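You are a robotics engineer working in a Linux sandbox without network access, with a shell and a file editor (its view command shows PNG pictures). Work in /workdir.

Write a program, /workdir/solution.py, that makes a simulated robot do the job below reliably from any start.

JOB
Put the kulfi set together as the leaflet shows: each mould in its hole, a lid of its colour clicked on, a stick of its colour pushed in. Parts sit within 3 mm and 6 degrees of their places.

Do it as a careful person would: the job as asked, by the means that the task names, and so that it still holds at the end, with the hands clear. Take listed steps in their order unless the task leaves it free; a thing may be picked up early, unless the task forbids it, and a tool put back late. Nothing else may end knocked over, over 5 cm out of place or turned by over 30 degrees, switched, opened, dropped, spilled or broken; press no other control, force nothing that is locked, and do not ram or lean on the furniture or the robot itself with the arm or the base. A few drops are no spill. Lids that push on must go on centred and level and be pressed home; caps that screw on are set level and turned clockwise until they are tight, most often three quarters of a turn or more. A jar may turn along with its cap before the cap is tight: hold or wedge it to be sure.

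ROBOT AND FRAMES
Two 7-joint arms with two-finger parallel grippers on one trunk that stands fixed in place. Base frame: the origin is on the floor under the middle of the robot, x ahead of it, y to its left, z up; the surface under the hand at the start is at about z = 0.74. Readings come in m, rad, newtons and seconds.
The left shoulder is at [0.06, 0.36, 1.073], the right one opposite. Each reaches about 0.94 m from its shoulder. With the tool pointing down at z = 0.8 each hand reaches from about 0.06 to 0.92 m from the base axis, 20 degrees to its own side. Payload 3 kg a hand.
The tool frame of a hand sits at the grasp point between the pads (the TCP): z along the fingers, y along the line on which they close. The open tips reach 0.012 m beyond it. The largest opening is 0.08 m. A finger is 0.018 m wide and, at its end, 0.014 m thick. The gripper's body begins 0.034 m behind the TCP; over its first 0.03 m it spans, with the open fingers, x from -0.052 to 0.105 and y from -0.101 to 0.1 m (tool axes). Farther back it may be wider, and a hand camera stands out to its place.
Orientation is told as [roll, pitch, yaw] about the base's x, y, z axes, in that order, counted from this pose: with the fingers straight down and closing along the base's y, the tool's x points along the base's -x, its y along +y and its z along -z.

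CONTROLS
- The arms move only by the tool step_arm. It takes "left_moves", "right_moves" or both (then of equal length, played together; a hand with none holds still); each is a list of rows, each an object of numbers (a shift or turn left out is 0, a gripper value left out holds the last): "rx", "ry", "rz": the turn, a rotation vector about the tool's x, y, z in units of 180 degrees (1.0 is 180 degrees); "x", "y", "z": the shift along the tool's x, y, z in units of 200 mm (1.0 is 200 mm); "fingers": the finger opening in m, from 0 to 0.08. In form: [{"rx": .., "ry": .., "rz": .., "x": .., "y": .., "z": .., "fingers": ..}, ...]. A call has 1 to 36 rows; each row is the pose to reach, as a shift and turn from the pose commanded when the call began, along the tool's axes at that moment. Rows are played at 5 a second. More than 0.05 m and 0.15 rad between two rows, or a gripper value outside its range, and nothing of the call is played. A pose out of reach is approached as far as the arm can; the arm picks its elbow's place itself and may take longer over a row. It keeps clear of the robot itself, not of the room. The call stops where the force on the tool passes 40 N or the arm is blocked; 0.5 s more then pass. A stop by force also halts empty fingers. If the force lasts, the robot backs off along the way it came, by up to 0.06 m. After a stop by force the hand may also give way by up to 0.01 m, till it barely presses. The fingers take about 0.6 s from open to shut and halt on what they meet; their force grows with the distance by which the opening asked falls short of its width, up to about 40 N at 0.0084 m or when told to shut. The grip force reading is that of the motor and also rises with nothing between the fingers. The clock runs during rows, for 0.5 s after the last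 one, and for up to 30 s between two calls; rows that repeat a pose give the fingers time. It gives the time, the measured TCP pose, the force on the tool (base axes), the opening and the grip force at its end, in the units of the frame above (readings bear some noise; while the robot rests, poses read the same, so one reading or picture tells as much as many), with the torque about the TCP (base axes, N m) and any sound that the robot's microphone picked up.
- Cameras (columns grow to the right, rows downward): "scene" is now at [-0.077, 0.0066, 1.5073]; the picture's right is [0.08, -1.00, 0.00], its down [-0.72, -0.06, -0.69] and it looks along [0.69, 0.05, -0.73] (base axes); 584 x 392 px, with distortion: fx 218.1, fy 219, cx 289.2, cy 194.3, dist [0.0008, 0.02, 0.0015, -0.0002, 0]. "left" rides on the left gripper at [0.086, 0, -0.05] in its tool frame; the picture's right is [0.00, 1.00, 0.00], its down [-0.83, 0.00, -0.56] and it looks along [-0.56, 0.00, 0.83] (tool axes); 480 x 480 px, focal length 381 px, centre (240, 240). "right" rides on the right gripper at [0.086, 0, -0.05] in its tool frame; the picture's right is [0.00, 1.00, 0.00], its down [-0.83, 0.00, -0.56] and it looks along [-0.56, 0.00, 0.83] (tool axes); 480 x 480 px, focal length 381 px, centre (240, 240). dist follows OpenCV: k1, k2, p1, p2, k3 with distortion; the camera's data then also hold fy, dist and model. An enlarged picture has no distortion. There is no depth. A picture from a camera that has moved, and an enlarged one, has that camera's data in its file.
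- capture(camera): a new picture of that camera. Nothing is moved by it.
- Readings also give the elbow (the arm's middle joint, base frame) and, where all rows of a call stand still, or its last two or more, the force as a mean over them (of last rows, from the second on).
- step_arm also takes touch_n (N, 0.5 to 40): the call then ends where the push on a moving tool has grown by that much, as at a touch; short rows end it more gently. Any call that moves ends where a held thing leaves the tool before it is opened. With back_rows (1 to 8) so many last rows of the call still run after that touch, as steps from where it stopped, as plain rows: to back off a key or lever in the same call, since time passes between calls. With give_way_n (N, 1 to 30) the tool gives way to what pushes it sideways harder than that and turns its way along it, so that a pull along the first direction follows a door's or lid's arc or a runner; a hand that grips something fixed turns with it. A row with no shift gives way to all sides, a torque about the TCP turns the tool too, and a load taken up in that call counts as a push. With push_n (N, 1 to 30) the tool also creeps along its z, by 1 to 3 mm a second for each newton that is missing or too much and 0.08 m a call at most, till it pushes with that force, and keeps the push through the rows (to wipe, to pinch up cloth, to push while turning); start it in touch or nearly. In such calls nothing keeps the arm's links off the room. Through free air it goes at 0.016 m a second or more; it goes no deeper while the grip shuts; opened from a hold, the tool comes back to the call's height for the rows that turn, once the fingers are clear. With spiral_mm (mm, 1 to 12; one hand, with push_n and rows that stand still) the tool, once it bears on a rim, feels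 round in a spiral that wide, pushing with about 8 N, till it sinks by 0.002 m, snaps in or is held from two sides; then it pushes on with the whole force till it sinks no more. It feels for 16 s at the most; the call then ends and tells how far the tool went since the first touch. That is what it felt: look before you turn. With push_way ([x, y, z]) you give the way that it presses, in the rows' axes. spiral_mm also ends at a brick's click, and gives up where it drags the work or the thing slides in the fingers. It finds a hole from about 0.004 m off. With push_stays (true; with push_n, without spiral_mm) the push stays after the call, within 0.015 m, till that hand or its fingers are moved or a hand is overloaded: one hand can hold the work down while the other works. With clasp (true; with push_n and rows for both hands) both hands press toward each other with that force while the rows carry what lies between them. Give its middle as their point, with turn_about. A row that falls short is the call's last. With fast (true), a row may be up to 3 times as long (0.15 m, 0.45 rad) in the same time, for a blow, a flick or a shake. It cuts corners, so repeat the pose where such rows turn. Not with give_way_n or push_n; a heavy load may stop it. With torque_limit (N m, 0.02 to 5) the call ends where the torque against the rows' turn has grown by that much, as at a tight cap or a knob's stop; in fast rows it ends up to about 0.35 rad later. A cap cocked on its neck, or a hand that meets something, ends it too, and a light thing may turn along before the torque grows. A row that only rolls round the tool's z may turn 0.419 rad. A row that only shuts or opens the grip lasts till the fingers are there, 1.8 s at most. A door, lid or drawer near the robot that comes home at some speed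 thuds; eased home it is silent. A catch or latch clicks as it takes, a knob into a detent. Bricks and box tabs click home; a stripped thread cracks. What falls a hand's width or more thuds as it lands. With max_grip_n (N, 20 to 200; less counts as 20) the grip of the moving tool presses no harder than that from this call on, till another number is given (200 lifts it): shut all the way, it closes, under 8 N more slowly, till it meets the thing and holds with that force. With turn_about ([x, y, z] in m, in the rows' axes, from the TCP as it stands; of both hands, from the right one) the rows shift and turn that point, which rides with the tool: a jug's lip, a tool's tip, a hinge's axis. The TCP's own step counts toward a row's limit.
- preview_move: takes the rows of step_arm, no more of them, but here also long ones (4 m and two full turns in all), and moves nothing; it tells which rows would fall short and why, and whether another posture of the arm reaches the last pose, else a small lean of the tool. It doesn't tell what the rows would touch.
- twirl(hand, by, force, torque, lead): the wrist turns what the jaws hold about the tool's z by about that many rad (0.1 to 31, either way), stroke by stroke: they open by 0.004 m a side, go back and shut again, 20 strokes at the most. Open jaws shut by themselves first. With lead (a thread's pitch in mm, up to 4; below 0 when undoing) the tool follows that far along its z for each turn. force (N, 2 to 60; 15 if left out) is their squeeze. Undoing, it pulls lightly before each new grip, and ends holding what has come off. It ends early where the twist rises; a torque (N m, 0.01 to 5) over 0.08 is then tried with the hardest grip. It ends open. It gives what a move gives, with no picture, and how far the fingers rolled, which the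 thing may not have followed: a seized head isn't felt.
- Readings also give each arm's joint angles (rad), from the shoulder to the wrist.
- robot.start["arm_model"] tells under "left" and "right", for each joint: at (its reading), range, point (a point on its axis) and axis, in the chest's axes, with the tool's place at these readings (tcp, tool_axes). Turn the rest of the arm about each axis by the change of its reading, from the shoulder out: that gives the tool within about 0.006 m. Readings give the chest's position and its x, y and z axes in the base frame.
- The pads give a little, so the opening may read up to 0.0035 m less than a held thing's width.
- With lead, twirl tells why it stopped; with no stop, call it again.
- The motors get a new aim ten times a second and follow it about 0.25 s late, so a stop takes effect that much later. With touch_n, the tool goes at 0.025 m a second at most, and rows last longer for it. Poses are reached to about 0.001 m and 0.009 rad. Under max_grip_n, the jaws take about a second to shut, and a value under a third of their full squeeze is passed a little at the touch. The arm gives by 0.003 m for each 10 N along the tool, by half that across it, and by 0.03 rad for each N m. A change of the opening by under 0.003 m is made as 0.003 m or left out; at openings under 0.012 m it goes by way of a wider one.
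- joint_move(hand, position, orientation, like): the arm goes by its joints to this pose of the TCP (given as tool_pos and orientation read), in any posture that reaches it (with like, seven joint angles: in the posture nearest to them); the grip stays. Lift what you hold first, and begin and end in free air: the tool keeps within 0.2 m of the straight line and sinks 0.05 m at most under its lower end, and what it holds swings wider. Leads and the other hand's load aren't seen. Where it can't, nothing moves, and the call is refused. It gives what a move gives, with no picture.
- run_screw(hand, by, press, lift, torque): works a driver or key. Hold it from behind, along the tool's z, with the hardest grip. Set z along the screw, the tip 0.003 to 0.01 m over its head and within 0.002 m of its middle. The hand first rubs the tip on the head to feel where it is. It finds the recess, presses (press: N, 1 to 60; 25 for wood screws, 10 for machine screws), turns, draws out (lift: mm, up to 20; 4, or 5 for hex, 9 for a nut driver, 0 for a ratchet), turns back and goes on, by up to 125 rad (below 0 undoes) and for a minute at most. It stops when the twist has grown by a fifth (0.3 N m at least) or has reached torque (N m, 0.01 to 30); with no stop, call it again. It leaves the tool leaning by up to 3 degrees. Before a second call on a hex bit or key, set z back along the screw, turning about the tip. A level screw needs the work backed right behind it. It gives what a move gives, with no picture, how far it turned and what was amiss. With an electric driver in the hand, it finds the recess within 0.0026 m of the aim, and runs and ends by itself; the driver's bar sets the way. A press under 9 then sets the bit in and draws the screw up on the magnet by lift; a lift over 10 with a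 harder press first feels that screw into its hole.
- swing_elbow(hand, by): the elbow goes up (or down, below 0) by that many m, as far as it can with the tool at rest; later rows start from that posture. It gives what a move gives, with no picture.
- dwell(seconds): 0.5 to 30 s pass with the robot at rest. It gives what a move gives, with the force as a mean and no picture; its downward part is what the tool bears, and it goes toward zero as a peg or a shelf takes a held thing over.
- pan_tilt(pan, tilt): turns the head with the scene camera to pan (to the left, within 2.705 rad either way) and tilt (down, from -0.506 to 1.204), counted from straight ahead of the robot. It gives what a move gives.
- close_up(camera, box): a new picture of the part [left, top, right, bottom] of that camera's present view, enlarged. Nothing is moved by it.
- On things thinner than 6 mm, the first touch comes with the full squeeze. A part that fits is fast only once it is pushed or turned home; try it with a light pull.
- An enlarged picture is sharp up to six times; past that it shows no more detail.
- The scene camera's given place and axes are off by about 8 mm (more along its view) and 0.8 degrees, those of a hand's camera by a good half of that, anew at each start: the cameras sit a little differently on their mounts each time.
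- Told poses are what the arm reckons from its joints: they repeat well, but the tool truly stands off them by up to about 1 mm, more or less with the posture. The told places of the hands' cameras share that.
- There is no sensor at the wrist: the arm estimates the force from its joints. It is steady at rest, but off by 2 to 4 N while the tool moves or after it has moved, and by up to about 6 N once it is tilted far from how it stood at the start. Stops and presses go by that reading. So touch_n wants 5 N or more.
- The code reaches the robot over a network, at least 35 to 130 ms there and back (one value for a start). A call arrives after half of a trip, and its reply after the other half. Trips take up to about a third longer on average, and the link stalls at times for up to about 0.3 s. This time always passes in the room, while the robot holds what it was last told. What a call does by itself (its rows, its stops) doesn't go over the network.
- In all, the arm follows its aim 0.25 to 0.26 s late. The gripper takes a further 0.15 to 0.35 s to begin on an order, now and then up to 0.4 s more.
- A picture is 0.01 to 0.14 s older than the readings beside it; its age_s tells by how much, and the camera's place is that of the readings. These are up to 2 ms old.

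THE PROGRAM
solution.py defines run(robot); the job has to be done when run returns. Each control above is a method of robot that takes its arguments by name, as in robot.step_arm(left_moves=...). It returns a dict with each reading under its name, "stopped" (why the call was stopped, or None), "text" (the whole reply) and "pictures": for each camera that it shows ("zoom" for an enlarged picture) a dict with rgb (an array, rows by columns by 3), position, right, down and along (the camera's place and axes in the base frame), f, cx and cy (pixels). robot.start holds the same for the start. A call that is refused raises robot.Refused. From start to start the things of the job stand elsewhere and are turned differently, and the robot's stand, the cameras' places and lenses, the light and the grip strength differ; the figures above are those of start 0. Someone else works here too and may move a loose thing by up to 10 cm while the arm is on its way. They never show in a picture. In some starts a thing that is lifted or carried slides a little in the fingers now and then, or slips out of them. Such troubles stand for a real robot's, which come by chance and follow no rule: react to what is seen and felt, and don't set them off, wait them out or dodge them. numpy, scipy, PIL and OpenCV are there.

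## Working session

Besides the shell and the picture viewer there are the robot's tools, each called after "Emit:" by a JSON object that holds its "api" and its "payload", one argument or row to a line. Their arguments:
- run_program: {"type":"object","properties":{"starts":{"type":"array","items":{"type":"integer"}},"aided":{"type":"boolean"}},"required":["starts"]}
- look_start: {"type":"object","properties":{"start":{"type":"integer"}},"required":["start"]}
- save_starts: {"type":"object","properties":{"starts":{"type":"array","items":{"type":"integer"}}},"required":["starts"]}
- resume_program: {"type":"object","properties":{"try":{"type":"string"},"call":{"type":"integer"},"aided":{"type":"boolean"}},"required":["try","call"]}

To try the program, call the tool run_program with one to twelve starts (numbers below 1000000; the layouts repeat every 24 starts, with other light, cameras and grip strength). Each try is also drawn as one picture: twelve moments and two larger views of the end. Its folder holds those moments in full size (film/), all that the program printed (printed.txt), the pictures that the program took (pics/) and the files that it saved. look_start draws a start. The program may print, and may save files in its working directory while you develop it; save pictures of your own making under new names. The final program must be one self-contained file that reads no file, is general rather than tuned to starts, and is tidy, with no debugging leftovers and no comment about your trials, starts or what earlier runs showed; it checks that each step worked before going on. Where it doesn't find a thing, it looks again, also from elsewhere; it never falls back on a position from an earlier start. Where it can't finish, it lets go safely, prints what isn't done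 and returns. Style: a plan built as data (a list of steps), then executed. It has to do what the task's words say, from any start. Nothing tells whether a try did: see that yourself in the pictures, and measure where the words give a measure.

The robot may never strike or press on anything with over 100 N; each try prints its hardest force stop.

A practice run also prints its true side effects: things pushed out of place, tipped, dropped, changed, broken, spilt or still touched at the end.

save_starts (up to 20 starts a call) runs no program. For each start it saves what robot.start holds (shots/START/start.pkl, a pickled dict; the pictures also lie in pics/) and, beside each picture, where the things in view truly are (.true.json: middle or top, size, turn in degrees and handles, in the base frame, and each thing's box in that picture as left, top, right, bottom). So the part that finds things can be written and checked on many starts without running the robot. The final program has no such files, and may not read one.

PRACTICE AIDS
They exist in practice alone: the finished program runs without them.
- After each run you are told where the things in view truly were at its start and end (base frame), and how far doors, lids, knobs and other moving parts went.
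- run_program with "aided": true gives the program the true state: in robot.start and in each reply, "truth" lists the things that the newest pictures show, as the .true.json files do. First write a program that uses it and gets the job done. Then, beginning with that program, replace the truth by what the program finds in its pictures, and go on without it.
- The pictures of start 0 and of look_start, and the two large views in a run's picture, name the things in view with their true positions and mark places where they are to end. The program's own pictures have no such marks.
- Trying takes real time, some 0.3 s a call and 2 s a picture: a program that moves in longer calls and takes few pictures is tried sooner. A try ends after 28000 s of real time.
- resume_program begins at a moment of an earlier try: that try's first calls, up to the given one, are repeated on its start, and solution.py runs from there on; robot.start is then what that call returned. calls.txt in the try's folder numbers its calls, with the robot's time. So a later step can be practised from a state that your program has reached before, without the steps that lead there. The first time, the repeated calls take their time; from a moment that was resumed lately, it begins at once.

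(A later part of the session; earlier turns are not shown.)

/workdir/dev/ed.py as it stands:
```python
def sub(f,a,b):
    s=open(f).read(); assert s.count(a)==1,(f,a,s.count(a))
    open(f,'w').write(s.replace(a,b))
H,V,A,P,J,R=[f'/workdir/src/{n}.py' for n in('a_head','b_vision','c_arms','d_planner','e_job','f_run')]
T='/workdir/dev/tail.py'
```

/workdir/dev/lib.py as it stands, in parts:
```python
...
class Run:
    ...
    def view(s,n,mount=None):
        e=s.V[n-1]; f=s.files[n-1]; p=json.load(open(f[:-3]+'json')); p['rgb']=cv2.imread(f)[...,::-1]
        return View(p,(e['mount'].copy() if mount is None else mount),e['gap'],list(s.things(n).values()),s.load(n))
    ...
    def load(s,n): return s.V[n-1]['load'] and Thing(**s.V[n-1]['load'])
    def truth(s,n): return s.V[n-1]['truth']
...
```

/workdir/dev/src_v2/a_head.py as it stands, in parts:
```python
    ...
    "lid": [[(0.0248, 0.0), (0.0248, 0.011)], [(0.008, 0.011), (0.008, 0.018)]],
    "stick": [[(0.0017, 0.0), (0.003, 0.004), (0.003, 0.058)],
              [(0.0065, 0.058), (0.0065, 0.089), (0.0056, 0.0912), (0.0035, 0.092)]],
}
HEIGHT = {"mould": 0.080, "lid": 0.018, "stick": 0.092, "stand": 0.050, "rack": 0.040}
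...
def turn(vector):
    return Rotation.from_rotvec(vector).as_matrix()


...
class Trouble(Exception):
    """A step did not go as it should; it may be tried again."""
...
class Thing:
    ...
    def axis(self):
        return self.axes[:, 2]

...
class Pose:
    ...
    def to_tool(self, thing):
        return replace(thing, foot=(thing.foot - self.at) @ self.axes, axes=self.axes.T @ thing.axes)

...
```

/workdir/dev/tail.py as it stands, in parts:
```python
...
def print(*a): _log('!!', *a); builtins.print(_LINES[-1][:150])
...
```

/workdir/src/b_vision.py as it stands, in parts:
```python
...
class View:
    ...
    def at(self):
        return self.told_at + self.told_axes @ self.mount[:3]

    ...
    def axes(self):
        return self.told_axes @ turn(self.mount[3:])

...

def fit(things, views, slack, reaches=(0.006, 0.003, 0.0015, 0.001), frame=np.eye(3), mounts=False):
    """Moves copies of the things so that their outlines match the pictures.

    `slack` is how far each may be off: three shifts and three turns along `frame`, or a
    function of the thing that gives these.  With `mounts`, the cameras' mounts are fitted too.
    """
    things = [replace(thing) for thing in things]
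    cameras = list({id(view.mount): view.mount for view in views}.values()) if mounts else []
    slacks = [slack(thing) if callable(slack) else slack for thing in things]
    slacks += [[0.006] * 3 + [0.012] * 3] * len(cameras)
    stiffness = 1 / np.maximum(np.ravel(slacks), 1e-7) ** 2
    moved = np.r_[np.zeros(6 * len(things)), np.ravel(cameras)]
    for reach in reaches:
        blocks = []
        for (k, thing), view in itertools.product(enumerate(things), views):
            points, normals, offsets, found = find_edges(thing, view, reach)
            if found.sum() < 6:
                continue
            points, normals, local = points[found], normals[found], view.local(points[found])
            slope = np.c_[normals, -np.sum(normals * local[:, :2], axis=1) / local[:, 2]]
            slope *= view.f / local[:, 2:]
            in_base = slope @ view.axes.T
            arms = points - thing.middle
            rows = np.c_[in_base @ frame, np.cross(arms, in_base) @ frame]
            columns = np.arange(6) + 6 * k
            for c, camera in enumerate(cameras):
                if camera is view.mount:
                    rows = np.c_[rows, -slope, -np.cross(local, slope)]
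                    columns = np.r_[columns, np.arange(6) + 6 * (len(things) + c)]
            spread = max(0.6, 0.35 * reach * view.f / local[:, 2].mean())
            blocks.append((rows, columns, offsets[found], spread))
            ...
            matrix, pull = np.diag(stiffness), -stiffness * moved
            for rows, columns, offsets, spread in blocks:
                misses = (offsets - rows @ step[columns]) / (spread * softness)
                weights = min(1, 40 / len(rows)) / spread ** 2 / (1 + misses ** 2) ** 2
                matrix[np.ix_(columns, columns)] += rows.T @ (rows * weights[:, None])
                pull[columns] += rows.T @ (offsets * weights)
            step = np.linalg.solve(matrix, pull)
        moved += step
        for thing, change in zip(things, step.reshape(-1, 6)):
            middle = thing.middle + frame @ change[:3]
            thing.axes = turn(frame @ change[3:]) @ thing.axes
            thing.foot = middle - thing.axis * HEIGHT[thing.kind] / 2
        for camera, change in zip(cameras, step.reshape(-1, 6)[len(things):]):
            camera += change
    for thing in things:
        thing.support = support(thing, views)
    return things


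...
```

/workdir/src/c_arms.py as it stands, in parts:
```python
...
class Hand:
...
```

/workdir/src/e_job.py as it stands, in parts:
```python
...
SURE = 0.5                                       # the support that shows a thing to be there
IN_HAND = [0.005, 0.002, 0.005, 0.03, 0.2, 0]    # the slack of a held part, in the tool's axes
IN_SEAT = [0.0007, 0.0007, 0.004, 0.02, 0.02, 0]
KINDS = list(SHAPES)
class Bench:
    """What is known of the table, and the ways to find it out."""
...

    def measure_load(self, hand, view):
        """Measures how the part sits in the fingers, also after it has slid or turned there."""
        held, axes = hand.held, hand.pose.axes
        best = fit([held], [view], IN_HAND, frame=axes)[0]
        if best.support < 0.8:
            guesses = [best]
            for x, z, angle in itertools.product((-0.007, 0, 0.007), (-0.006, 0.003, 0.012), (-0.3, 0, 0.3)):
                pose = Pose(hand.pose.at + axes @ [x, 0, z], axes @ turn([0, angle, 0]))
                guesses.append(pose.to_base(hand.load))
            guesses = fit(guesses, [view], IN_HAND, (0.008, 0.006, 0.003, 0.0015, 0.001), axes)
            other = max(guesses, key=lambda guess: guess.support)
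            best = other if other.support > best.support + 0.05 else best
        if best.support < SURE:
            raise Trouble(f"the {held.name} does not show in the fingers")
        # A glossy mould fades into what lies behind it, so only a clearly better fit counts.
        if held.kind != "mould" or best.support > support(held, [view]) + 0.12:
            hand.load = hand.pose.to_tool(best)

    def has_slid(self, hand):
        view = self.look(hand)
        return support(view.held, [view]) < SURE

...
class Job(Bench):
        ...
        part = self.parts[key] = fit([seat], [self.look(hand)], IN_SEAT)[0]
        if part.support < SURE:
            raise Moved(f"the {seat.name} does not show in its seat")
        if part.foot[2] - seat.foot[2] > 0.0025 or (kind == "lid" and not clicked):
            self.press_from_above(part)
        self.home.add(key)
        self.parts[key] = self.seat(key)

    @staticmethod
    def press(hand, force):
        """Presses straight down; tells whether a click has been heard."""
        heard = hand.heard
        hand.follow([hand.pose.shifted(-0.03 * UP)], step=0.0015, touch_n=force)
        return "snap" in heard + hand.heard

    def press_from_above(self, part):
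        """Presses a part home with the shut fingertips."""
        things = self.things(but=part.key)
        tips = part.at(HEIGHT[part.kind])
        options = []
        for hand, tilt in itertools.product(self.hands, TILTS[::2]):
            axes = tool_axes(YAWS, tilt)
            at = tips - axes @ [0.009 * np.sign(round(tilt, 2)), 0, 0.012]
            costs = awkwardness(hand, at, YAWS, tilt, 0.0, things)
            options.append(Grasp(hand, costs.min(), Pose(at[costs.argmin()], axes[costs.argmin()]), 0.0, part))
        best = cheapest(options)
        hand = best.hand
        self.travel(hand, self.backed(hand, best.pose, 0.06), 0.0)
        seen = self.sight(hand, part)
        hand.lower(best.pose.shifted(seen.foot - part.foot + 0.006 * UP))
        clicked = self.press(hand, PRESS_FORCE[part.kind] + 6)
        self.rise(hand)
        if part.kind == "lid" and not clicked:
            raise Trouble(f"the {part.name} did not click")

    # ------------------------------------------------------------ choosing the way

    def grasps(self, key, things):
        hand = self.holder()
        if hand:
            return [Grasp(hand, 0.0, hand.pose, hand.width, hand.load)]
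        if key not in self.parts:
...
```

```bash
cd /workdir && sed -n 140,260p src/b_vision.py; cat dev/t18.py; cat dev/multi.py
```

```text
    """Points on the part's silhouette, and its outward normals there in the picture."""
    clouds = pieces(part)
    flats = [view.project(cloud) for cloud in clouds]
    orders = [cv2.convexHull(np.float32(flat), returnPoints=False)[:, 0] for flat in flats]
    points, normals, owners = [], [], []
    borders = []
    for k, (cloud, flat, order) in enumerate(zip(clouds, flats, orders)):
        start, end = order, np.roll(order, -1)
        sides = flat[end] - flat[start]
        lengths = np.linalg.norm(sides, axis=1) + 1e-9
        outward = np.c_[sides[:, 1], -sides[:, 0]] / lengths[:, None]
        borders.append((outward, np.sum(outward * flat[start], axis=1)))
        ends = np.cumsum(lengths)
        marks = np.arange(0.5, ends[-1], max(2.5, ends[-1] / 160))
        side = np.searchsorted(ends, marks)
        rest = ((ends[side] - marks) / lengths[side])[:, None]
        points.append(cloud[start[side]] * rest + cloud[end[side]] * (1 - rest))
        normals.append(outward[side])
        owners.append(np.full(len(side), k))
    points, normals, owners = map(np.concatenate, (points, normals, owners))
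    flat = view.project(points)
    keep = (points - part.foot) @ part.axis > part.sunk - 1e-6
    for k, (outward, limits) in enumerate(borders):
        keep &= (owners == k) | ((flat @ outward.T - limits).max(1) > 2)
    return points[keep], normals[keep]


def brinks(thing, points, walls, view):
    """Of the points on a top's edges, those whose walls face away from the camera, with normals."""
    points, walls = thing.to_base(points), walls @ thing.axes.T
    away = np.sum(walls * unit(points - view.at), axis=1) > -0.03
    points, walls = points[away], walls[away]
    flat = view.project(points)
    along = view.project(points + np.cross(thing.axis, walls) * 1e-3) - flat
    normals = unit(np.c_[along[:, 1], -along[:, 0]] + 1e-12)
    sides = np.sum(normals * (view.project(points + walls * 1e-3) - flat), axis=1)
    return points, normals * np.where(sides < 0, -1, 1)[:, None]


def mouth_outline(mould, view):
    ring = circle(1.0, 0.0, 100)
    return brinks(mould, ring * MOUTH_RADIUS + UP * HEIGHT["mould"], -ring, view)


def stand_outline(stand, view):
    top = HEIGHT["stand"]
    ring = circle(1.0, 0.0, 36)
    points = [np.r_[hole, top] + ring * HOLE_RADIUS for hole in HOLES]
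    walls = [-ring] * len(HOLES)
    for k, sign in itertools.product((0, 1), (1, -1)):
        edge = np.full((30, 3), top)
        edge[:, k] = sign * STAND_HALF[k]
        edge[:, 1 - k] = np.linspace(-0.95, 0.95, 30) * STAND_HALF[1 - k]
        points.append(edge)
        walls.append(np.tile(np.eye(3)[k] * sign, (30, 1)))
    return brinks(stand, np.vstack(points), np.vstack(walls), view)


def find_edges(thing, view, reach):
    """Looks across the thing's outline, up to `reach` (m) to each side, for its true edge.

    Gives the outline's points that show, their normals, how far out (px) the edge lies,
    and whether one was found.
    """
    found = [(np.zeros((0, 3)), np.zeros((0, 2)), np.zeros(0), np.zeros(0, bool))]
    middle = thing.middle
    depth = view.local(middle)[2]
    size = (0.14 if thing.kind == "stand" else 0.05) * view.f / max(depth, 1e-3)
    if depth > 0.055 and np.abs(view.project(middle) - view.centre).max() < view.centre.max() + size:
        outlines = [stand_outline if thing.kind == "stand" else part_outline]
        if thing.kind == "mould" and depth < 0.25 and thing.axis @ unit(view.at - thing.at(0.08)) > 0.2:
            outlines.append(mouth_outline)
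        found += [edges_along(outline, thing, view, reach, view.f / depth) for outline in outlines]
    return [np.concatenate(column) for column in zip(*filter(None, found))]


def edges_along(outline, thing, view, reach, scale):
    points, normals = outline(thing, view)
    if len(points) < 6:
        return None
    paint = LABEL.get(thing.colour, GREY)
    blind = view.blind.astype(np.uint8)
    flat = view.project(points)
    tests = flat[:, None] + normals[:, None] * np.array([-4, 0, 4])[:, None]
    shows = ~sample(blind, tests, 1).any(1) & view.shows(points, thing.key)
    shows &= np.isin(sample(view.labels, tests)[:, 0], (GREY, paint, LABEL["wood"] if paint else GREY))
    if shows.sum() < 6:
        return None
    points, normals, flat = points[shows], normals[shows], flat[shows]

    span = max(3.0, reach * scale)
    pad = max(8, round(0.008 * scale))   # this and the shifts below count half pixels
    steps = np.arange(-2 * np.ceil(span) - pad, 2 * np.ceil(span) + pad + 1) / 2
    line = flat[:, None] + normals[:, None] * steps[:, None]
    aside = normals[:, None, ::-1] * [1, -1]
    colour = sum(sample(view.rgb, line + aside * k, smooth=True) for k in (-1, 0, 1)) / 3
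    own = sample(view.labels, line, UNSEEN) == paint
    tinted = sample(view.tints, line, UNSEEN) == paint
    hidden = sample(blind, line, 1) > 0

    def shifted(values, by):
        return values[:, pad + by:len(steps) - pad + by]

    fall = shifted(colour, -2) - shifted(colour, 2)
    if outline is stand_outline:
        strength = fall.mean(-1)
        right = shifted(own, -6) & (shifted(colour, -6).min(-1) > 0.75)
    elif outline is mouth_outline:
        strength = fall.mean(-1)
        right = shifted(tinted, -3)
    else:
        chroma = fall - fall.mean(-1, keepdims=True)
        strength = np.linalg.norm(chroma, axis=-1) + 0.5 * np.abs(fall.mean(-1))
        # A mould's glossy wall turns grey toward its outline, so its colour may lie farther in.
        depths = (3, 6, pad // 2, pad) if thing.kind == "mould" else (3, 6)
        right = np.any([shifted(tinted, -by) for by in depths], axis=0) & ~shifted(own, 4) & ~shifted(own, 7)
    right &= ~shifted(hidden, -4) & ~shifted(hidden, 4) & (strength > 0.035)
    right[:, 1:-1] &= (strength[:, 1:-1] >= strength[:, :-2]) & (strength[:, 1:-1] >= strength[:, 2:])
    right[:, [0, -1]] = False
    steps = steps[pad:-pad]
    score = right * np.sqrt(np.abs(strength)) * np.exp(-0.7 * (steps / span) ** 2)
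exec(open('/workdir/dev/lib.py').read())
from collections import defaultdict
G=defaultdict(list); Z=[]
for name in [f'016_start{k}' for k in range(6)]:
    r=Run(name)
    for n in range(4,len(r.V)+1):
        L=r.load(n)
        if not L or L.kind!='stick' or r.load(n-1) or r.load(n-3) or r.V[n-1]['side']!=r.V[n-4]['side']: continue
        vs=[r.view(k) for k in (n-3,n-2,n-1)]
        t=r.things(n-1)[L.name]; t=replace(t,foot=np.r_[t.foot[:2],0.7455])
        t=fit([t],vs,resting)[0]
        Z.append([(fit([t],[v],close_by)[0].middle-t.middle)[2]*1e3 for v in vs]+[(fit([t],vs,close_by)[0].middle-t.middle)[2]*1e3])
        u=r.view(n); h=u.tool.to_base(vs[2].tool.to_tool(replace(t,sunk=0.)))
        h=fit([h],[u],[0,0.002,0,0.03,0.2,0],frame=u.tool.axes)[0]
        for tag,v,k in [(0,vs[0],t),(1,vs[1],t),(2,vs[2],t),('held',u,h)]:
            P,nn,o,ok=find_edges(k,v,0.001)
            hh=(P-k.foot)@k.axis; dd=v.local(P)[:,2]
            for a,oo,di in zip(hh[ok],o[ok],dd[ok]):
                band='tip' if a<0.0042 else 'shaft' if a<0.0575 else 'shoulder' if a<0.0582 else 'handle' if a<0.0888 else 'top'
                G[band,str(tag)].append((oo,oo*di/v.f*1e3))
for k in sorted(G): a=np.array(G[k]); print(k,len(a),'px %.2f mm %.2f'%tuple(np.median(a,0)),'sd %.2f'%a[:,0].std())
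print(np.mean(Z,0),np.std(Z,0))
exec(open('/workdir/dev/lib.py').read())
# usage: multi.py run:n[:name] ...
ims=[]
for a in sys.argv[1:]:
    run,n,*name=a.split(':'); r=Run(run); n=int(n); v=r.view(n); T=r.things(n)
    if not name: th=[]
    elif name[0]=='load': th=fit([v.tool.to_base(r.load(n))],[v],[0.004, 0.002, 0.004, 0.03, 0.15, 0], frame=v.tool.axes)
    elif name[0]=='all': th=list(T.values())
    else: th=fit([T[name[0].replace('_',' ')]],[v],resting)
    ims.append(overlay(v,th,tag=a+(' %.2f'%th[0].support if len(th)==1 else '')))
sheet(ims,min(3,len(ims)))
```

```bash
cd /workdir && cp -r src dev/src_v3 && cat > /tmp/e1.py <<'EOF'
exec(open('/workdir/dev/ed.py').read())
sub(H,'''    "stick": [[(0.0017, 0.0), (0.003, 0.004), (0.003, 0.058)],
              [(0.0065, 0.058), (0.0065, 0.089), (0.0056, 0.0912), (0.0035, 0.092)]],''',
'''    "stick": [[(0.0016, 0.0), (0.00287, 0.004), (0.00287, 0.058)],
              [(0.00637, 0.058), (0.00637, 0.089), (0.0055, 0.0912), (0.0034, 0.092)]],''')
sub(V,'''def fit(things, views, slack, reaches=(0.006, 0.003, 0.0015, 0.001), frame=np.eye(3), mounts=False):
    """Moves copies of the things so that their outlines match the pictures.

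    `slack` is how far each may be off: three shifts and three turns along `frame`, or a
    function of the thing that gives these.  With `mounts`, the cameras' mounts are fitted too.
    """
    things = [replace(thing) for thing in things]
''','''def fit(things, views, slack, reaches=(0.006, 0.003, 0.0015, 0.001), frame=np.eye(3), pivot=None, mounts=False):
    """Moves copies of the things so that their outlines match the pictures.

    `slack` is how far each may be off: three shifts and three turns along `frame`, or a
    function of the thing that gives these.  They turn about their middles, or about the
    point at the height `pivot` of their axes.  With `mounts`, the cameras' mounts are fitted too.
    """
    things = [replace(thing) for thing in things]
    pivots = [HEIGHT[thing.kind] / 2 if pivot is None else pivot for thing in things]
''')
sub(V,"arms = points - thing.middle","arms = points - thing.at(pivots[k])")
sub(V,'''        for thing, change in zip(things, step.reshape(-1, 6)):
            middle = thing.middle + frame @ change[:3]
            thing.axes = turn(frame @ change[3:]) @ thing.axes
            thing.foot = middle - thing.axis * HEIGHT[thing.kind] / 2
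''','''        for thing, height, change in zip(things, pivots, step.reshape(-1, 6)):
            centre = thing.at(height) + frame @ change[:3]
            thing.axes = turn(frame @ change[3:]) @ thing.axes
            thing.foot = centre - thing.axis * height
''')
EOF
python /tmp/e1.py && time python dev/t18.py
```

```text
('handle', '0') 930 px -0.13 mm -0.05 sd 0.46
('handle', '1') 1591 px -0.08 mm -0.03 sd 0.49
('handle', '2') 2620 px 0.05 mm 0.01 sd 0.52
('handle', 'held') 7 px 0.15 mm 0.03 sd 0.55
('shaft', '0') 78 px -0.06 mm -0.03 sd 0.41
('shaft', '1') 246 px -0.11 mm -0.04 sd 0.46
('shaft', '2') 413 px -0.07 mm -0.02 sd 0.46
('shaft', 'held') 2520 px -0.10 mm -0.03 sd 0.39
('shoulder', '0') 285 px -0.10 mm -0.05 sd 0.33
('shoulder', '1') 365 px 0.01 mm 0.00 sd 0.46
('shoulder', '2') 317 px 0.08 mm 0.02 sd 0.51
('shoulder', 'held') 239 px 0.05 mm 0.01 sd 0.73
('tip', 'held') 323 px 0.02 mm 0.01 sd 0.39
('top', '0') 622 px 0.08 mm 0.03 sd 0.42
('top', '1') 822 px -0.29 mm -0.08 sd 0.70
('top', '2') 82 px -0.02 mm -0.00 sd 0.59
('top', 'held') 55 px 0.21 mm 0.05 sd 0.67
[-0.45 -0.42  0.11 -0.46] [1.03 0.53 0.34 0.54]
real	0m21.232s
user	0m21.086s
sys	0m0.411s
```

```bash
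cd /workdir && cat > /tmp/e2.py <<'EOF'
exec(open('/workdir/dev/ed.py').read())
s=open(J).read()
a=s.index('    def measure_load(self, hand, view):'); b=s.index('    def has_slid(self, hand):')
s=s[:a]+'''    @staticmethod
    def measure_load(hand, view):
        """Measures how the part sits in the fingers, also after it has slid or turned there.

        How far a slim part is from the camera shows poorly, so at first it may only slide along its axis.
        """
        held, across = hand.held, hand.pose.axes[:, 1]
        frame = np.array([np.cross(across, held.axis), across, held.axis]).T
        pivot = (hand.pose.at - held.foot) @ held.axis
        for ahead in (0.005,) if held.kind == "lid" else (0.0, 0.005):
            slack = [ahead, 0.002, 0.005, 0.03, 0.2, 0]
            best = fit([held], [view], slack, frame=frame, pivot=pivot)[0]
            if best.support < 0.8:
                guesses = [best]
                for x, z, angle in itertools.product({-ahead, 0, ahead}, (-0.012, -0.005, 0.003), (-0.3, 0, 0.3)):
                    axes = turn(across * angle) @ held.axes
                    guesses.append(replace(held, foot=held.at(pivot) + frame @ [x, 0, z] - pivot * axes[:, 2], axes=axes))
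                guesses = fit(guesses, [view], slack, (0.008, 0.006, 0.003, 0.0015, 0.001), frame, pivot)
                other = max(guesses, key=lambda guess: guess.support)
                best = other if other.support > best.support + 0.05 else best
            if best.support > SURE:
                hand.load = hand.pose.to_tool(best)
                return
        raise Trouble(f"the {held.name} does not show in the fingers")

'''+s[b:]
s=s.replace("IN_HAND = [0.005, 0.002, 0.005, 0.03, 0.2, 0]    # the slack of a held part, in the tool's axes\n","")
open(J,'w').write(s)
EOF
python /tmp/e2.py
cat > dev/t19.py <<'EOF'
exec(open('/workdir/dev/lib.py').read())
kind=sys.argv[1]
class FH: 
    held=Hand.held
for name in sys.argv[2:]:
    r=Run(name); cur=None
    for n in range(2,len(r.V)+1):
        L=r.load(n)
        if not L or L.kind!=kind: cur=None; continue
        v=r.view(n)
        if cur is None: cur=L; print(name,L.name)
        h=FH(); h.pose=v.tool; h.load=cur; v.held=h.held
        try: Bench.measure_load(h,v)
        except Trouble: print('   fail',n); continue
        t=r.truth(n).get(L.name)
        print('   ',n,'sup %.2f'%h.load.support,'foot moved',(h.held.foot-v.held.foot)*1e3,'lean %.1f'%np.degrees(h.held.lean), '' if not t else ('err',(h.held.middle-t['centre'])*1e3,t.get('tilt')))
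        cur=h.load
EOF
python - <<'EOF'
exec(open('/workdir/dev/lib.py').read())
r=Run('016_start2'); print(r.truth(100))
EOF
python dev/t19.py stick 016_start2 016_start1 016_start5 | cut -c1-150
```

```text
{'kulfi stand': {'name': 'kulfi stand', 'centre': [0.7, 0.003, 0.765], 'size': [0.216, 0.14, 0.05], 'yaw': 77.0, 'tilt': 0, 'foot_top_z': [0.74, 0.79]}, 'red mould': {'name': 'red mould', 'centre': [0.751, 0.063, 0.788], 'size': [0.042, 0.042, 0.08], 'yaw': -100.0, 'tilt': 0, 'foot_top_z': [0.748, 0.828]}, 'red stick': {'name': 'red stick', 'centre': [0.549, 0.011, 0.791], 'size': [0.013, 0.013, 0.092], 'yaw': -90.0, 'tilt': 2, 'foot_top_z': [0.745, 0.837]}, 'yellow mould': {'name': 'yellow mould', 'centre': [0.733, -0.006, 0.788], 'size': [0.042, 0.042, 0.08], 'yaw': -52.0, 'tilt': 0, 'foot_top_z': [0.748, 0.828]}, 'yellow stick': {'name': 'yellow stick', 'centre': [0.549, 0.146, 0.791], 'size': [0.013, 0.013, 0.092], 'yaw': -90.0, 'tilt': 2, 'foot_top_z': [0.745, 0.837]}, 'green mould': {'name': 'green mould', 'centre': [0.717, -0.074, 0.788], 'size': [0.042, 0.042, 0.08], 'yaw': -126.0, 'tilt': 0, 'foot_top_z': [0.748, 0.828]}, 'green stick': {'name': 'green stick', 'centre': [0.549, -0.034, 0.791], 'size': [0.013, 0.013, 0.092], 'yaw': -90.0, 'tilt': 2, 'foot_top_z': [0.745, 0.837]}, 'blue mould': {'name': 'blue mould', 'centre': [0.682, 0.078, 0.788], 'size': [0.042, 0.042, 0.08], 'yaw': -72.0, 'tilt': 0, 'foot_top_z': [0.748, 0.828]}, 'blue stick': {'name': 'blue stick', 'centre': [0.549, 0.056, 0.791], 'size': [0.013, 0.013, 0.092], 'yaw': -90.0, 'tilt': 2, 'foot_top_z': [0.745, 0.837]}, 'pink mould': {'name': 'pink mould', 'centre': [0.666, 0.01, 0.788], 'size': [0.042, 0.042, 0.08], 'yaw': 146.0, 'tilt': 0, 'foot_top_z': [0.748, 0.828]}, 'pink stick': {'name':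 'pink stick', 'centre': [0.549, -0.079, 0.791], 'size': [0.013, 0.013, 0.092], 'yaw': -90.0, 'tilt': 2, 'foot_top_z': [0.745, 0.837]}, 'purple mould': {'name': 'purple mould', 'centre': [0.649, -0.058, 0.788], 'size': [0.042, 0.042, 0.08], 'yaw': -14.0, 'tilt': 0, 'foot_top_z': [0.748, 0.828]}, 'purple stick': {'name': 'purple stick', 'centre': [0.549, 0.101, 0.791], 'size': [0.013, 0.013, 0.092], 'yaw': -90.0, 'tilt': 2, 'foot_top_z': [0.745, 0.837]}, 'red lid': {'name': 'red lid', 'centre': [0.751, 0.063, 0.829], 'size': [0.05, 0.05, 0.018], 'yaw': -124.0, 'tilt': 0, 'foot_top_z': [0.82, 0.838]}, 'yellow lid': {'name': 'yellow lid', 'centre': [0.733, -0.006, 0.829], 'size': [0.05, 0.05, 0.018], 'yaw': -122.0, 'tilt': 0, 'foot_top_z': [0.82, 0.838]}, 'green lid': {'name': 'green lid', 'centre': [0.717, -0.074, 0.829], 'size': [0.05, 0.05, 0.018], 'yaw': 85.0, 'tilt': 0, 'foot_top_z': [0.82, 0.838]}}
016_start2 green stick
    117 sup 0.89 foot moved [-1.13  1.45 -0.38] lean 1.1 ('err', array([-0.16,  0.4 , -0.96]), 2)
    118 sup 0.89 foot moved [ 0.52  0.41 -0.08] lean 0.6 ('err', array([ 1.13,  0.26, -0.44]), 0)
    119 sup 0.91 foot moved [-0.08  0.04 -0.03] lean 1.0 ('err', array([ 0.35,  0.22, -0.63]), 1)
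    120 sup 0.91 foot moved [-0.02  0.06 -0.04] lean 1.6 ('err', array([ 0.36, -0.21, -0.96]), 2)
    121 sup 0.91 foot moved [-0.13 -0.04  0.04] lean 2.3 ('err', array([ 0.73,  0.17, -0.92]), 3)
    122 sup 0.91 foot moved [-0.02  0.01  0.02] lean 2.1 ('err', array([ 0.82,  0.32, -1.42]), 2)
    123 sup 0.91 foot moved [-0.08  0.05 -0.01] lean 2.6 ('err', array([ 0.41,  0.28, -0.73]), 3)
    124 sup 0.83 foot moved [-1.38 -3.22  0.5 ] lean 0.6 ('err', array([-0.21, -1.29, -0.39]), 3)
    125 sup 0.91 foot moved [ 1.29  3.22 -0.29] lean 5.0 ('err', array([ 1.01, -0.22, -1.22]), 5)
    126 sup 0.91 foot moved [ 0.04  0.02 -0.02] lean 2.5 ('err', array([ 0.43,  0.06, -0.96]), 3)
    127 sup 0.91 foot moved [-0.02  0.   -0.  ] lean 2.7 ('err', array([ 1.05, -0.13, -0.84]), 3)
    128 sup 0.91 foot moved [-0.01  0.01  0.  ] lean 2.5 ('err', array([ 0.49, -0.41, -0.96]), 3)
    129 sup 0.91 foot moved [ 0.    0.02 -0.  ] lean 2.6 ('err', array([ 0.38, -0.11, -0.72]), 3)
    130 sup 0.91 foot moved [-0.01 -0.    0.  ] lean 2.3 ('err', array([ 0.81,  0.14, -1.18]), 2)
    131 sup 0.89 foot moved [-0.06  0.11  0.04] lean 6.6 ('err', array([ 1.47, -1.09, -0.79]), 7)
    132 sup 0.91 foot moved [ 0.02 -0.04 -0.03] lean 6.6 ('err', array([ 1.52, -1.29, -1.27]), 7)
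    133 sup 0.91 foot moved [ 0.03  0.   -0.04] lean 6.8 ('err', array([ 1.88, -0.45, -0.78]), 7)
    134 sup 0.91 foot moved [-0.05 -0.04  0.03] lean 6.6 ('err', array([ 1.22, -0.86, -0.96]), 7)
    135 sup 0.91 foot moved [0.04 0.04 0.01] lean 6.9 ('err', array([ 1.12, -0.75, -0.89]), 7)
016_start2 green stick
    141 sup 0.86 foot moved [-0.19  0.05 -0.15] lean 1.4 ('err', array([ 7.65, -0.18, -7.27]), 1)
    142 sup 0.87 foot moved [ 0.02 -0.09  0.06] lean 1.6 ('err', array([ 2.9 ,  6.46, -6.71]), 5)
    143 sup 0.87 foot moved [-0.04 -0.03  0.01] lean 2.1 ('err', array([ 2.12,  5.93, -6.67]), 5)
    144 sup 0.87 foot moved [ 0.02  0.04 -0.01] lean 2.5 ('err', array([ 2.5 ,  6.95, -6.88]), 5)
    145 sup 0.87 foot moved [-0.   -0.02 -0.01] lean 0.3 ('err', array([ 3.01,  5.65, -7.29]), 3)
    146 sup 0.87 foot moved [-0.03 -0.03  0.01] lean 0.8 ('err', array([ 2.52,  6.13, -6.97]), 2)
    147 sup 0.87 foot moved [-0.01 -0.    0.05] lean 0.4 ('err', array([ 2.06,  6.56, -7.27]), 3)
    148 sup 0.86 foot moved [-0.15  0.06  0.2 ] lean 23.7 ('err', array([ 4.75, -0.24, -9.51]), 21)
    149 sup 0.82 foot moved [ 0.21 -0.01 -0.2 ] lean 23.5 ('err', array([ 4.48, -1.14, -8.9 ]), 21)
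    150 sup 0.87 foot moved [-0.07  0.01  0.05] lean 23.7 ('err', array([ 3.96, -0.95, -8.93]), 21)
    151 sup 0.87 foot moved [-0.04 -0.02  0.02] lean 23.3 ('err', array([ 4.93, -0.46, -9.  ]), 20)
    152 sup 0.87 foot moved [0.01 0.01 0.03] lean 23.6 ('err', array([ 4.96, -0.01, -9.14]), 21)
016_start2 green stick
    158 sup 0.88 foot moved [-0.13  0.06 -0.07] lean 1.5 ('err', array([ 7.87, -0.52, -7.43]), 1)
    159 sup 0.89 foot moved [ 0.06 -0.06  0.04] lean 0.4 ('err', array([ 2.46,  5.71, -7.33]), 3)
    160 sup 0.89 foot moved [-0.03 -0.02 -0.  ] lean 0.2 ('err', array([ 2.77,  5.48, -6.96]), 3)
    161 sup 0.89 foot moved [-0.02 -0.02  0.01] lean 0.2 ('err', array([ 2.44,  6.01, -6.36]), 3)
    162 sup 0.89 foot moved [ 0.01  0.   -0.03] lean 0.6 ('err', array([ 1.94,  5.9 , -7.1 ]), 2)
    163 sup 0.89 foot moved [ 0.01  0.01 -0.01] lean 0.5 ('err', array([ 2.54,  5.3 , -6.8 ]), 2)
    164 sup 0.89 foot moved [-0.01 -0.02  0.03] lean 0.1 ('err', array([ 2.17,  5.83, -7.31]), 3)
    165 sup 0.86 foot moved [-0.21  0.28  0.01] lean 15.5 ('err', array([ 5.22, -0.41, -8.37]), 13)
    166 sup 0.86 foot moved [ 0.1  -0.06 -0.06] lean 15.2 ('err', array([ 5.78, -1.38, -8.48]), 13)
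    167 sup 0.88 foot moved [-0.11  0.    0.11] lean 15.3 ('err', array([ 5.86, -0.39, -7.75]), 13)
    168 sup 0.88 foot moved [-0.07 -0.08  0.03] lean 15.8 ('err', array([ 5.28,  0.17, -8.56]), 13)
    169 sup 0.88 foot moved [ 0.11  0.07 -0.01] lean 15.3 ('err', array([ 5.38, -0.12, -8.76]), 13)
016_start2 green stick
    175 sup 0.86 foot moved [-0.34  0.15 -0.11] lean 1.5 ('err', array([ 7.93, -0.09, -7.37]), 1)
    176 sup 0.89 foot moved [ 0.09 -0.11  0.06] lean 0.3 ('err', array([ 2.55,  5.46, -6.64]), 3)
    177 sup 0.88 foot moved [-0.05 -0.03  0.03] lean 0.1 ('err', array([ 2.59,  6.17, -6.53]), 3)
    178 sup 0.89 foot moved [ 0.03  0.02 -0.04] lean 0.8 ('err', array([ 2.7 ,  5.67, -7.06]), 2)
    179 sup 0.88 foot moved [-0.03 -0.04  0.05] lean 0.2 ('err', array([ 2.17,  5.31, -6.71]), 3)
    180 sup 0.88 foot moved [-0.    0.04 -0.01] lean 0.2 ('err', array([ 2.12,  5.58, -6.9 ]), 3)
    181 sup 0.88 foot moved [ 0.03 -0.01  0.  ] lean 0.3 ('err', array([ 2.43,  5.69, -6.5 ]), 2)
    182 sup 0.88 foot moved [-0.08  0.12  0.01] lean 9.3 ('err', array([ 6.49, -1.05, -7.66]), 7)
    183 sup 0.85 foot moved [ 0.1  -0.07 -0.07] lean 9.6 ('err', array([ 6.92, -1.91, -7.81]), 7)
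    184 sup 0.87 foot moved [-0.08  0.01  0.03] lean 9.5 ('err', array([ 6.82, -0.96, -7.48]), 7)
    185 sup 0.88 foot moved [-0.07 -0.06  0.04] lean 9.9 ('err', array([ 6.49,  0.43, -7.64]), 7)
    186 sup 0.88 foot moved [ 0.17  0.05 -0.04] lean 9.6 ('err', array([ 6.69, -0.71, -8.31]), 7)
016_start2 green stick
    192 sup 0.88 foot moved [-0.23  0.06 -0.12] lean 1.7 ('err', array([ 7.57, -0.34, -6.78]), 1)
016_start1 green stick
    119 sup 0.90 foot moved [-0.03  1.07 -0.4 ] lean 1.9 ('err', array([-0.69, -1.96, -0.22]), 2)
    120 sup 0.90 foot moved [ 0.25 -0.1  -0.02] lean 1.5 ('err', array([-0.21, -1.99, -0.1 ]), 1)
016_start1 yellow stick
    125 sup 0.90 foot moved [-0.84  2.34  0.15] lean 1.6 ('err', array([-0.22, -0.96, -1.09]), 2)
    126 sup 0.90 foot moved [ 0.09 -0.15  0.01] lean 1.7 ('err', array([-0.34, -1.38, -1.34]), 2)
    127 sup 0.90 foot moved [-0.2   0.15  0.01] lean 1.7 ('err', array([-0.28, -0.82, -1.36]), 2)
    128 sup 0.90 foot moved [-0.25  0.03 -0.  ] lean 2.1 ('err', array([-0.06, -1.19, -0.95]), 2)
    129 sup 0.90 foot moved [ 0.01 -0.    0.01] lean 1.7 ('err', array([-0.54, -1.25, -1.02]), 2)
    130 sup 0.90 foot moved [ 0.02  0.07 -0.05] lean 1.8 ('err', array([-0.28, -1.1 , -0.81]), 2)
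    131 sup 0.90 foot moved [-0.26 -0.16  0.05] lean 1.7 ('err', array([-0.7 , -1.38, -1.22]), 2)
    132 sup 0.82 foot moved [ -4.59 -12.13   2.3 ] lean 7.6 ('err', array([-1.74, -5.92,  0.83]), 2)
    133 sup 0.91 foot moved [ 4.6  11.95 -1.26] lean 5.0 ('err', array([-0.39, -1.28, -1.08]), 5)
    134 sup 0.91 foot moved [-0.03  0.03 -0.03] lean 1.1 ('err', array([ 0.17, -1.84, -0.92]), 1)
    135 sup 0.91 foot moved [0.05 0.01 0.  ] lean 1.6 ('err', array([-0.44, -1.28, -1.15]), 1)
    136 sup 0.91 foot moved [-0.    0.02 -0.01] lean 1.7 ('err', array([-0.28, -1.34, -1.25]), 1)
    137 sup 0.91 foot moved [0.   0.01 0.  ] lean 2.2 ('err', array([-0.5 , -2.36, -0.33]), 2)
    138 sup 0.91 foot moved [-0.   -0.03  0.  ] lean 1.9 ('err', array([-0.34, -2.12, -1.27]), 2)
    139 sup 0.91 foot moved [-0.25 -0.03  0.21] lean 20.9 ('err', array([-1.11, -1.01, -0.48]), 21)
    140 sup 0.90 foot moved [ 0.02 -0.07 -0.04] lean 20.8 ('err', array([-0.51, -1.34, -0.37]), 21)
    141 sup 0.90 foot moved [ 0.24  0.05 -0.16] lean 20.2 ('err', array([-0.9 , -1.18, -0.5 ]), 21)
    142 sup 0.91 foot moved [ 0.03  0.05 -0.02] lean 20.4 ('err', array([-1.68, -1.48, -0.84]), 21)
    143 sup 0.91 foot moved [ 0.06  0.05 -0.07] lean 19.9 ('err', array([-0.84, -1.85, -0.51]), 20)
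016_start1 yellow stick
    149 sup 0.91 foot moved [-0.57 -0.29  0.1 ] lean 1.2 ('err', array([ 3.85, -1.39, -5.95]), 1)
    150 sup 0.91 foot moved [-0.15  0.35 -0.1 ] lean 0.8 ('err', array([ 2.1 ,  3.17, -6.11]), 2)
    151 sup 0.91 foot moved [-0.02  0.02 -0.  ] lean 0.8 ('err', array([ 2.04,  3.4 , -5.78]), 1)
    152 sup 0.91 foot moved [ 0.01 -0.04  0.01] lean 0.8 ('err', array([ 1.16,  3.43, -5.43]), 1)
    153 sup 0.91 foot moved [-0.18 -0.04 -0.02] lean 0.5 ('err', array([ 1.27,  3.61, -5.72]), 2)
    154 sup 0.91 foot moved [ 0.03 -0.01  0.02] lean 0.8 ('err', array([ 2.05,  3.42, -5.75]), 2)
    155 sup 0.91 foot moved [ 0.    0.   -0.01] lean 0.5 ('err', array([ 1.86,  3.54, -6.3 ]), 2)
    156 sup 0.89 foot moved [-0.2  -0.11  0.19] lean 15.2 ('err', array([ 3.67, -1.81, -6.69]), 13)
    157 sup 0.90 foot moved [-0.05 -0.07 -0.21] lean 15.0 ('err', array([ 2.85, -2.28, -7.55]), 13)
    158 sup 0.91 foot moved [0.04 0.06 0.1 ] lean 15.0 ('err', array([ 3.09, -2.34, -7.08]), 13)
    159 sup 0.90 foot moved [ 0.21  0.12 -0.18] lean 14.5 ('err', array([ 3.18, -1.48, -7.06]), 13)
    160 sup 0.91 foot moved [-0.05  0.05  0.1 ] lean 15.0 ('err', array([ 2.9 , -1.59, -6.41]), 13)
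016_start1 yellow stick
    166 sup 0.90 foot moved [-0.57 -0.33  0.06] lean 1.1 ('err', array([ 3.62, -1.75, -4.79]), 1)
    167 sup 0.91 foot moved [-0.17  0.36 -0.1 ] lean 0.4 ('err', array([ 1.84,  3.06, -5.95]), 2)
    168 sup 0.91 foot moved [-0.02 -0.03  0.01] lean 0.7 ('err', array([ 1.96,  2.63, -5.45]), 1)
    169 sup 0.91 foot moved [-0.22 -0.13  0.01] lean 0.5 ('err', array([ 1.52,  2.91, -5.01]), 2)
    170 sup 0.91 foot moved [ 0.03 -0.02 -0.01] lean 0.5 ('err', array([ 1.31,  3.14, -5.94]), 1)
    171 sup 0.90 foot moved [ 0.08 -0.    0.03] lean 0.5 ('err', array([ 1.09,  2.88, -5.04]), 2)
    172 sup 0.90 foot moved [-0.03 -0.06  0.01] lean 0.4 ('err', array([ 1.14,  2.65, -5.29]), 2)
    173 sup 0.87 foot moved [0.   0.14 0.02] lean 8.9 ('err', array([ 3.85, -1.51, -5.96]), 7)
    174 sup 0.91 foot moved [-0.02 -0.18 -0.12] lean 9.1 ('err', array([ 3.5 , -2.83, -5.91]), 7)
    175 sup 0.91 foot moved [ 0.04  0.   -0.06] lean 9.0 ('err', array([ 2.78, -2.21, -6.76]), 7)
    176 sup 0.91 foot moved [-0.21 -0.16  0.15] lean 8.8 ('err', array([ 2.86, -1.58, -5.75]), 7)
    177 sup 0.90 foot moved [0.15 0.12 0.06] lean 8.8 ('err', array([ 3.23, -2.05, -5.81]), 7)
016_start1 yellow stick
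    183 sup 0.91 foot moved [-0.4  -0.26 -0.  ] lean 1.1 ('err', array([ 3.28, -2.21, -4.2 ]), 1)
    184 sup 0.90 foot moved [-0.19  0.16 -0.07] lean 0.4 ('err', array([ 1.11,  2.29, -4.89]), 1)
    185 sup 0.90 foot moved [-0.    0.06 -0.01] lean 0.1 ('err', array([ 1.52,  2.34, -4.61]), 2)
    186 sup 0.90 foot moved [-0.03  0.02 -0.01] lean 0.5 ('err', array([ 0.83,  2.03, -4.81]), 1)
    187 sup 0.90 foot moved [-0.04 -0.06  0.03] lean 0.3 ('err', array([ 1.12,  2.33, -4.72]), 2)
    188 sup 0.90 foot moved [ 0.05  0.03 -0.01] lean 0.6 ('err', array([ 0.6 ,  2.56, -4.6 ]), 1)
    189 sup 0.90 foot moved [ 0.   -0.06  0.01] lean 0.1 ('err', array([ 0.96,  1.83, -4.43]), 2)
    190 sup 0.91 foot moved [-0.28  0.11  0.23] lean 23.3 ('err', array([ 1.63, -1.34, -5.65]), 22)
    191 sup 0.91 foot moved [-0.08 -0.05  0.02] lean 23.0 ('err', array([ 0.99, -1.68, -5.47]), 21)
    192 sup 0.90 foot moved [ 0.28  0.   -0.22] lean 22.8 ('err', array([ 0.93, -2.29, -5.56]), 21)
    193 sup 0.90 foot moved [ 0.02  0.04 -0.  ] lean 22.6 ('err', array([ 0.72, -1.25, -5.61]), 21)
    194 sup 0.90 foot moved [ 0.07  0.04 -0.06] lean 22.5 ('err', array([ 1.21, -1.93, -5.34]), 21)
016_start1 yellow stick
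    200 sup 0.91 foot moved [-0.52 -0.14  0.01] lean 1.2 ('err', array([ 2.92, -2.34, -4.34]), 1)
    201 sup 0.90 foot moved [-0.14  0.21 -0.05] lean 0.4 ('err', array([ 1.43,  1.95, -5.11]), 2)
    202 sup 0.90 foot moved [-0.06  0.07 -0.01] lean 0.7 ('err', array([ 1.21,  2.07, -4.51]), 1)
    203 sup 0.90 foot moved [-0.03 -0.05  0.02] lean 0.6 ('err', array([ 0.87,  1.75, -4.71]), 1)
    204 sup 0.90 foot moved [ 0.02 -0.   -0.01] lean 0.1 ('err', array([ 0.62,  2.57, -5.12]), 2)
    205 sup 0.90 foot moved [ 0.1   0.09 -0.04] lean 0.6 ('err', array([ 0.92,  1.94, -4.28]), 1)
    206 sup 0.90 foot moved [-0.05 -0.12  0.03] lean 0.0 ('err', array([ 1.08,  1.95, -4.59]), 2)
016_start1 red stick
    211 sup 0.91 foot moved [-1.29 -2.05  0.32] lean 1.4 ('err', array([-0.68, -0.12, -0.43]), 1)
    212 sup 0.91 foot moved [-0.2   0.17  0.04] lean 1.1 ('err', array([-0.86, -0.45, -0.98]), 1)
016_start1 purple stick
    217 sup 0.91 foot moved [-1.19  1.66  0.21] lean 1.8 ('err', array([ 0.1 , -0.68, -1.6 ]), 2)
    218 sup 0.91 foot moved [-0.1  -0.08 -0.01] lean 0.9 ('err', array([-0.39, -0.89, -1.76]), 1)
    219 sup 0.91 foot moved [-0.24  0.05  0.03] lean 0.6 ('err', array([ 0.08, -1.2 , -0.89]), 1)
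    220 sup 0.91 foot moved [-0.56  0.    0.  ] lean 0.5 ('err', array([-0.47, -0.95, -1.3 ]), 1)
    221 sup 0.90 foot moved [-0.02 -0.01 -0.03] lean 0.6 ('err', array([-0.18, -1.37, -1.37]), 1)
016_start1 pink stick
    226 sup 0.91 foot moved [-2.68 -0.52  0.18] lean 1.4 ('err', array([-1.07,  0.04, -1.02]), 1)
    227 sup 0.90 foot moved [-0.21  0.35  0.08] lean 0.6 ('err', array([-0.46, -0.11, -0.37]), 1)
016_start1 blue stick
    232 sup 0.91 foot moved [-1.14 -2.07  1.01] lean 0.8 ('err', array([-0.54,  0.84, -0.05]), 1)
    233 sup 0.91 foot moved [-0.17 -0.23  0.  ] lean 0.3 ('err', array([-0.86,  0.31, -0.19]), 0)
016_start5 green stick
    145 sup 0.91 foot moved [-2.11  0.75 -1.2 ] lean 1.1 ('err', array([-1.68,  2.06, -1.62]), 2)
    146 sup 0.91 foot moved [ 0.27  0.28 -0.06] lean 0.5 ('err', array([-0.86,  2.82, -1.49]), 1)
    147 sup 0.91 foot moved [ 0.08  0.01 -0.  ] lean 0.8 ('err', array([-1.32,  2.98, -1.36]), 1)
    148 sup 0.91 foot moved [ 0.01  0.02 -0.  ] lean 2.1 ('err', array([-1.67,  2.93, -1.55]), 3)
    149 sup 0.91 foot moved [-0.   -0.02 -0.  ] lean 1.8 ('err', array([-1.27,  2.34, -1.31]), 2)
    150 sup 0.91 foot moved [0.05 0.01 0.  ] lean 2.2 ('err', array([-0.99,  2.94, -1.26]), 3)
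    151 sup 0.91 foot moved [-0.   -0.02  0.  ] lean 1.8 ('err', array([-0.97,  2.39, -1.45]), 2)
    152 sup 0.83 foot moved [-0.91 -2.94  0.44] lean 0.8 ('err', array([-1.37,  1.75, -1.43]), 3)
    153 sup 0.91 foot moved [ 0.9   2.95 -0.27] lean 4.6 ('err', array([-0.7 ,  3.21, -1.54]), 5)
    154 sup 0.91 foot moved [ 0.02 -0.04  0.02] lean 1.9 ('err', array([-1.04,  2.75, -1.59]), 3)
    155 sup 0.91 foot moved [ 0.02  0.03 -0.02] lean 1.5 ('err', array([-1.52,  2.28, -1.3 ]), 2)
    156 sup 0.91 foot moved [-0.01 -0.01 -0.01] lean 1.5 ('err', array([-1.3 ,  3.07, -2.07]), 2)
    157 sup 0.91 foot moved [ 0.03 -0.03  0.02] lean 1.5 ('err', array([-1.08,  2.85, -1.09]), 2)
    158 sup 0.91 foot moved [-0.   -0.01  0.  ] lean 1.0 ('err', array([-0.84,  2.51, -1.54]), 2)
016_start5 yellow stick
    163 sup 0.91 foot moved [-2.98 -0.31 -2.15] lean 3.9 ('err', array([-1.33,  2.3 , -1.23]), 3)
    164 sup 0.91 foot moved [-0.13 -0.22  0.02] lean 1.3 ('err', array([-0.39,  1.96, -0.92]), 2)
    165 sup 0.90 foot moved [-0.09  0.07  0.  ] lean 1.4 ('err', array([-0.24,  2.22, -1.79]), 2)
016_start5 red stick
    170 sup 0.90 foot moved [ 0.76  0.34 -0.02] lean 2.1 ('err', array([-0.71,  1.37, -0.09]), 2)
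    171 sup 0.90 foot moved [-0.32 -0.35  0.07] lean 1.1 ('err', array([-1.39,  1.69, -0.26]), 2)
016_start5 purple stick
    176 sup 0.91 foot moved [-4.97 -1.98 -1.6 ] lean 3.4 ('err', array([-1.08,  2.09, -0.49]), 3)
    177 sup 0.91 foot moved [ 0.03 -0.04  0.01] lean 1.7 ('err', array([-0.66,  1.91, -1.06]), 2)
    178 sup 0.91 foot moved [ 0.1   0.06 -0.01] lean 1.3 ('err', array([-1.72,  1.33, -0.19]), 2)
    179 sup 0.91 foot moved [ 0.05 -0.05  0.01] lean 1.8 ('err', array([-1.77,  1.35, -1.08]), 2)
    180 sup 0.91 foot moved [ 0.07 -0.02  0.01] lean 1.9 ('err', array([-1.22,  1.32, -0.31]), 2)
    181 sup 0.91 foot moved [ 0.03 -0.    0.01] lean 1.8 ('err', array([-1.53,  1.16, -0.57]), 2)
    182 sup 0.91 foot moved [ 0.04 -0.03  0.  ] lean 1.7 ('err', array([-0.95,  1.78, -1.11]), 2)
   fail 183
    184 sup 0.90 foot moved [-0.17 -0.08  0.09] lean 25.8 ('err', array([-0.61,  1.09, -0.69]), 25)
    185 sup 0.91 foot moved [ 0.14 -0.11 -0.09] lean 25.6 ('err', array([-0.81,  1.27, -0.48]), 25)
    186 sup 0.91 foot moved [-0.01  0.04  0.01] lean 25.6 ('err', array([-0.54,  1.35, -0.83]), 25)
    187 sup 0.91 foot moved [-0.04  0.02  0.05] lean 25.5 ('err', array([-1.09,  1.68, -1.15]), 25)
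    188 sup 0.91 foot moved [ 0.01 -0.02 -0.  ] lean 25.4 ('err', array([-0.52,  1.71, -0.5 ]), 25)
016_start5 purple stick
    194 sup 0.91 foot moved [-0.16 -0.19 -0.01] lean 5.7 ('err', array([ 4.  ,  1.18, -4.36]), 3)
    195 sup 0.91 foot moved [-0.05 -0.16  0.02] lean 0.2 ('err', array([-0.28,  5.67, -4.08]), 2)
016_start5 pink stick
    200 sup 0.92 foot moved [-2.14 -1.26  1.4 ] lean 1.9 ('err', array([-0.23, -0.  , -0.85]), 2)
    201 sup 0.92 foot moved [-0.2   0.33  0.06] lean 0.6 ('err', array([ 0.32,  0.39, -0.72]), 1)
016_start5 blue stick
    206 sup 0.91 foot moved [-0.13 -2.68  0.91] lean 0.5 ('err', array([ 0.68,  0.04, -1.15]), 1)
    207 sup 0.91 foot moved [-0.43  0.09  0.04] lean 0.4 ('err', array([ 0.34, -0.11, -1.65]), 0)
```

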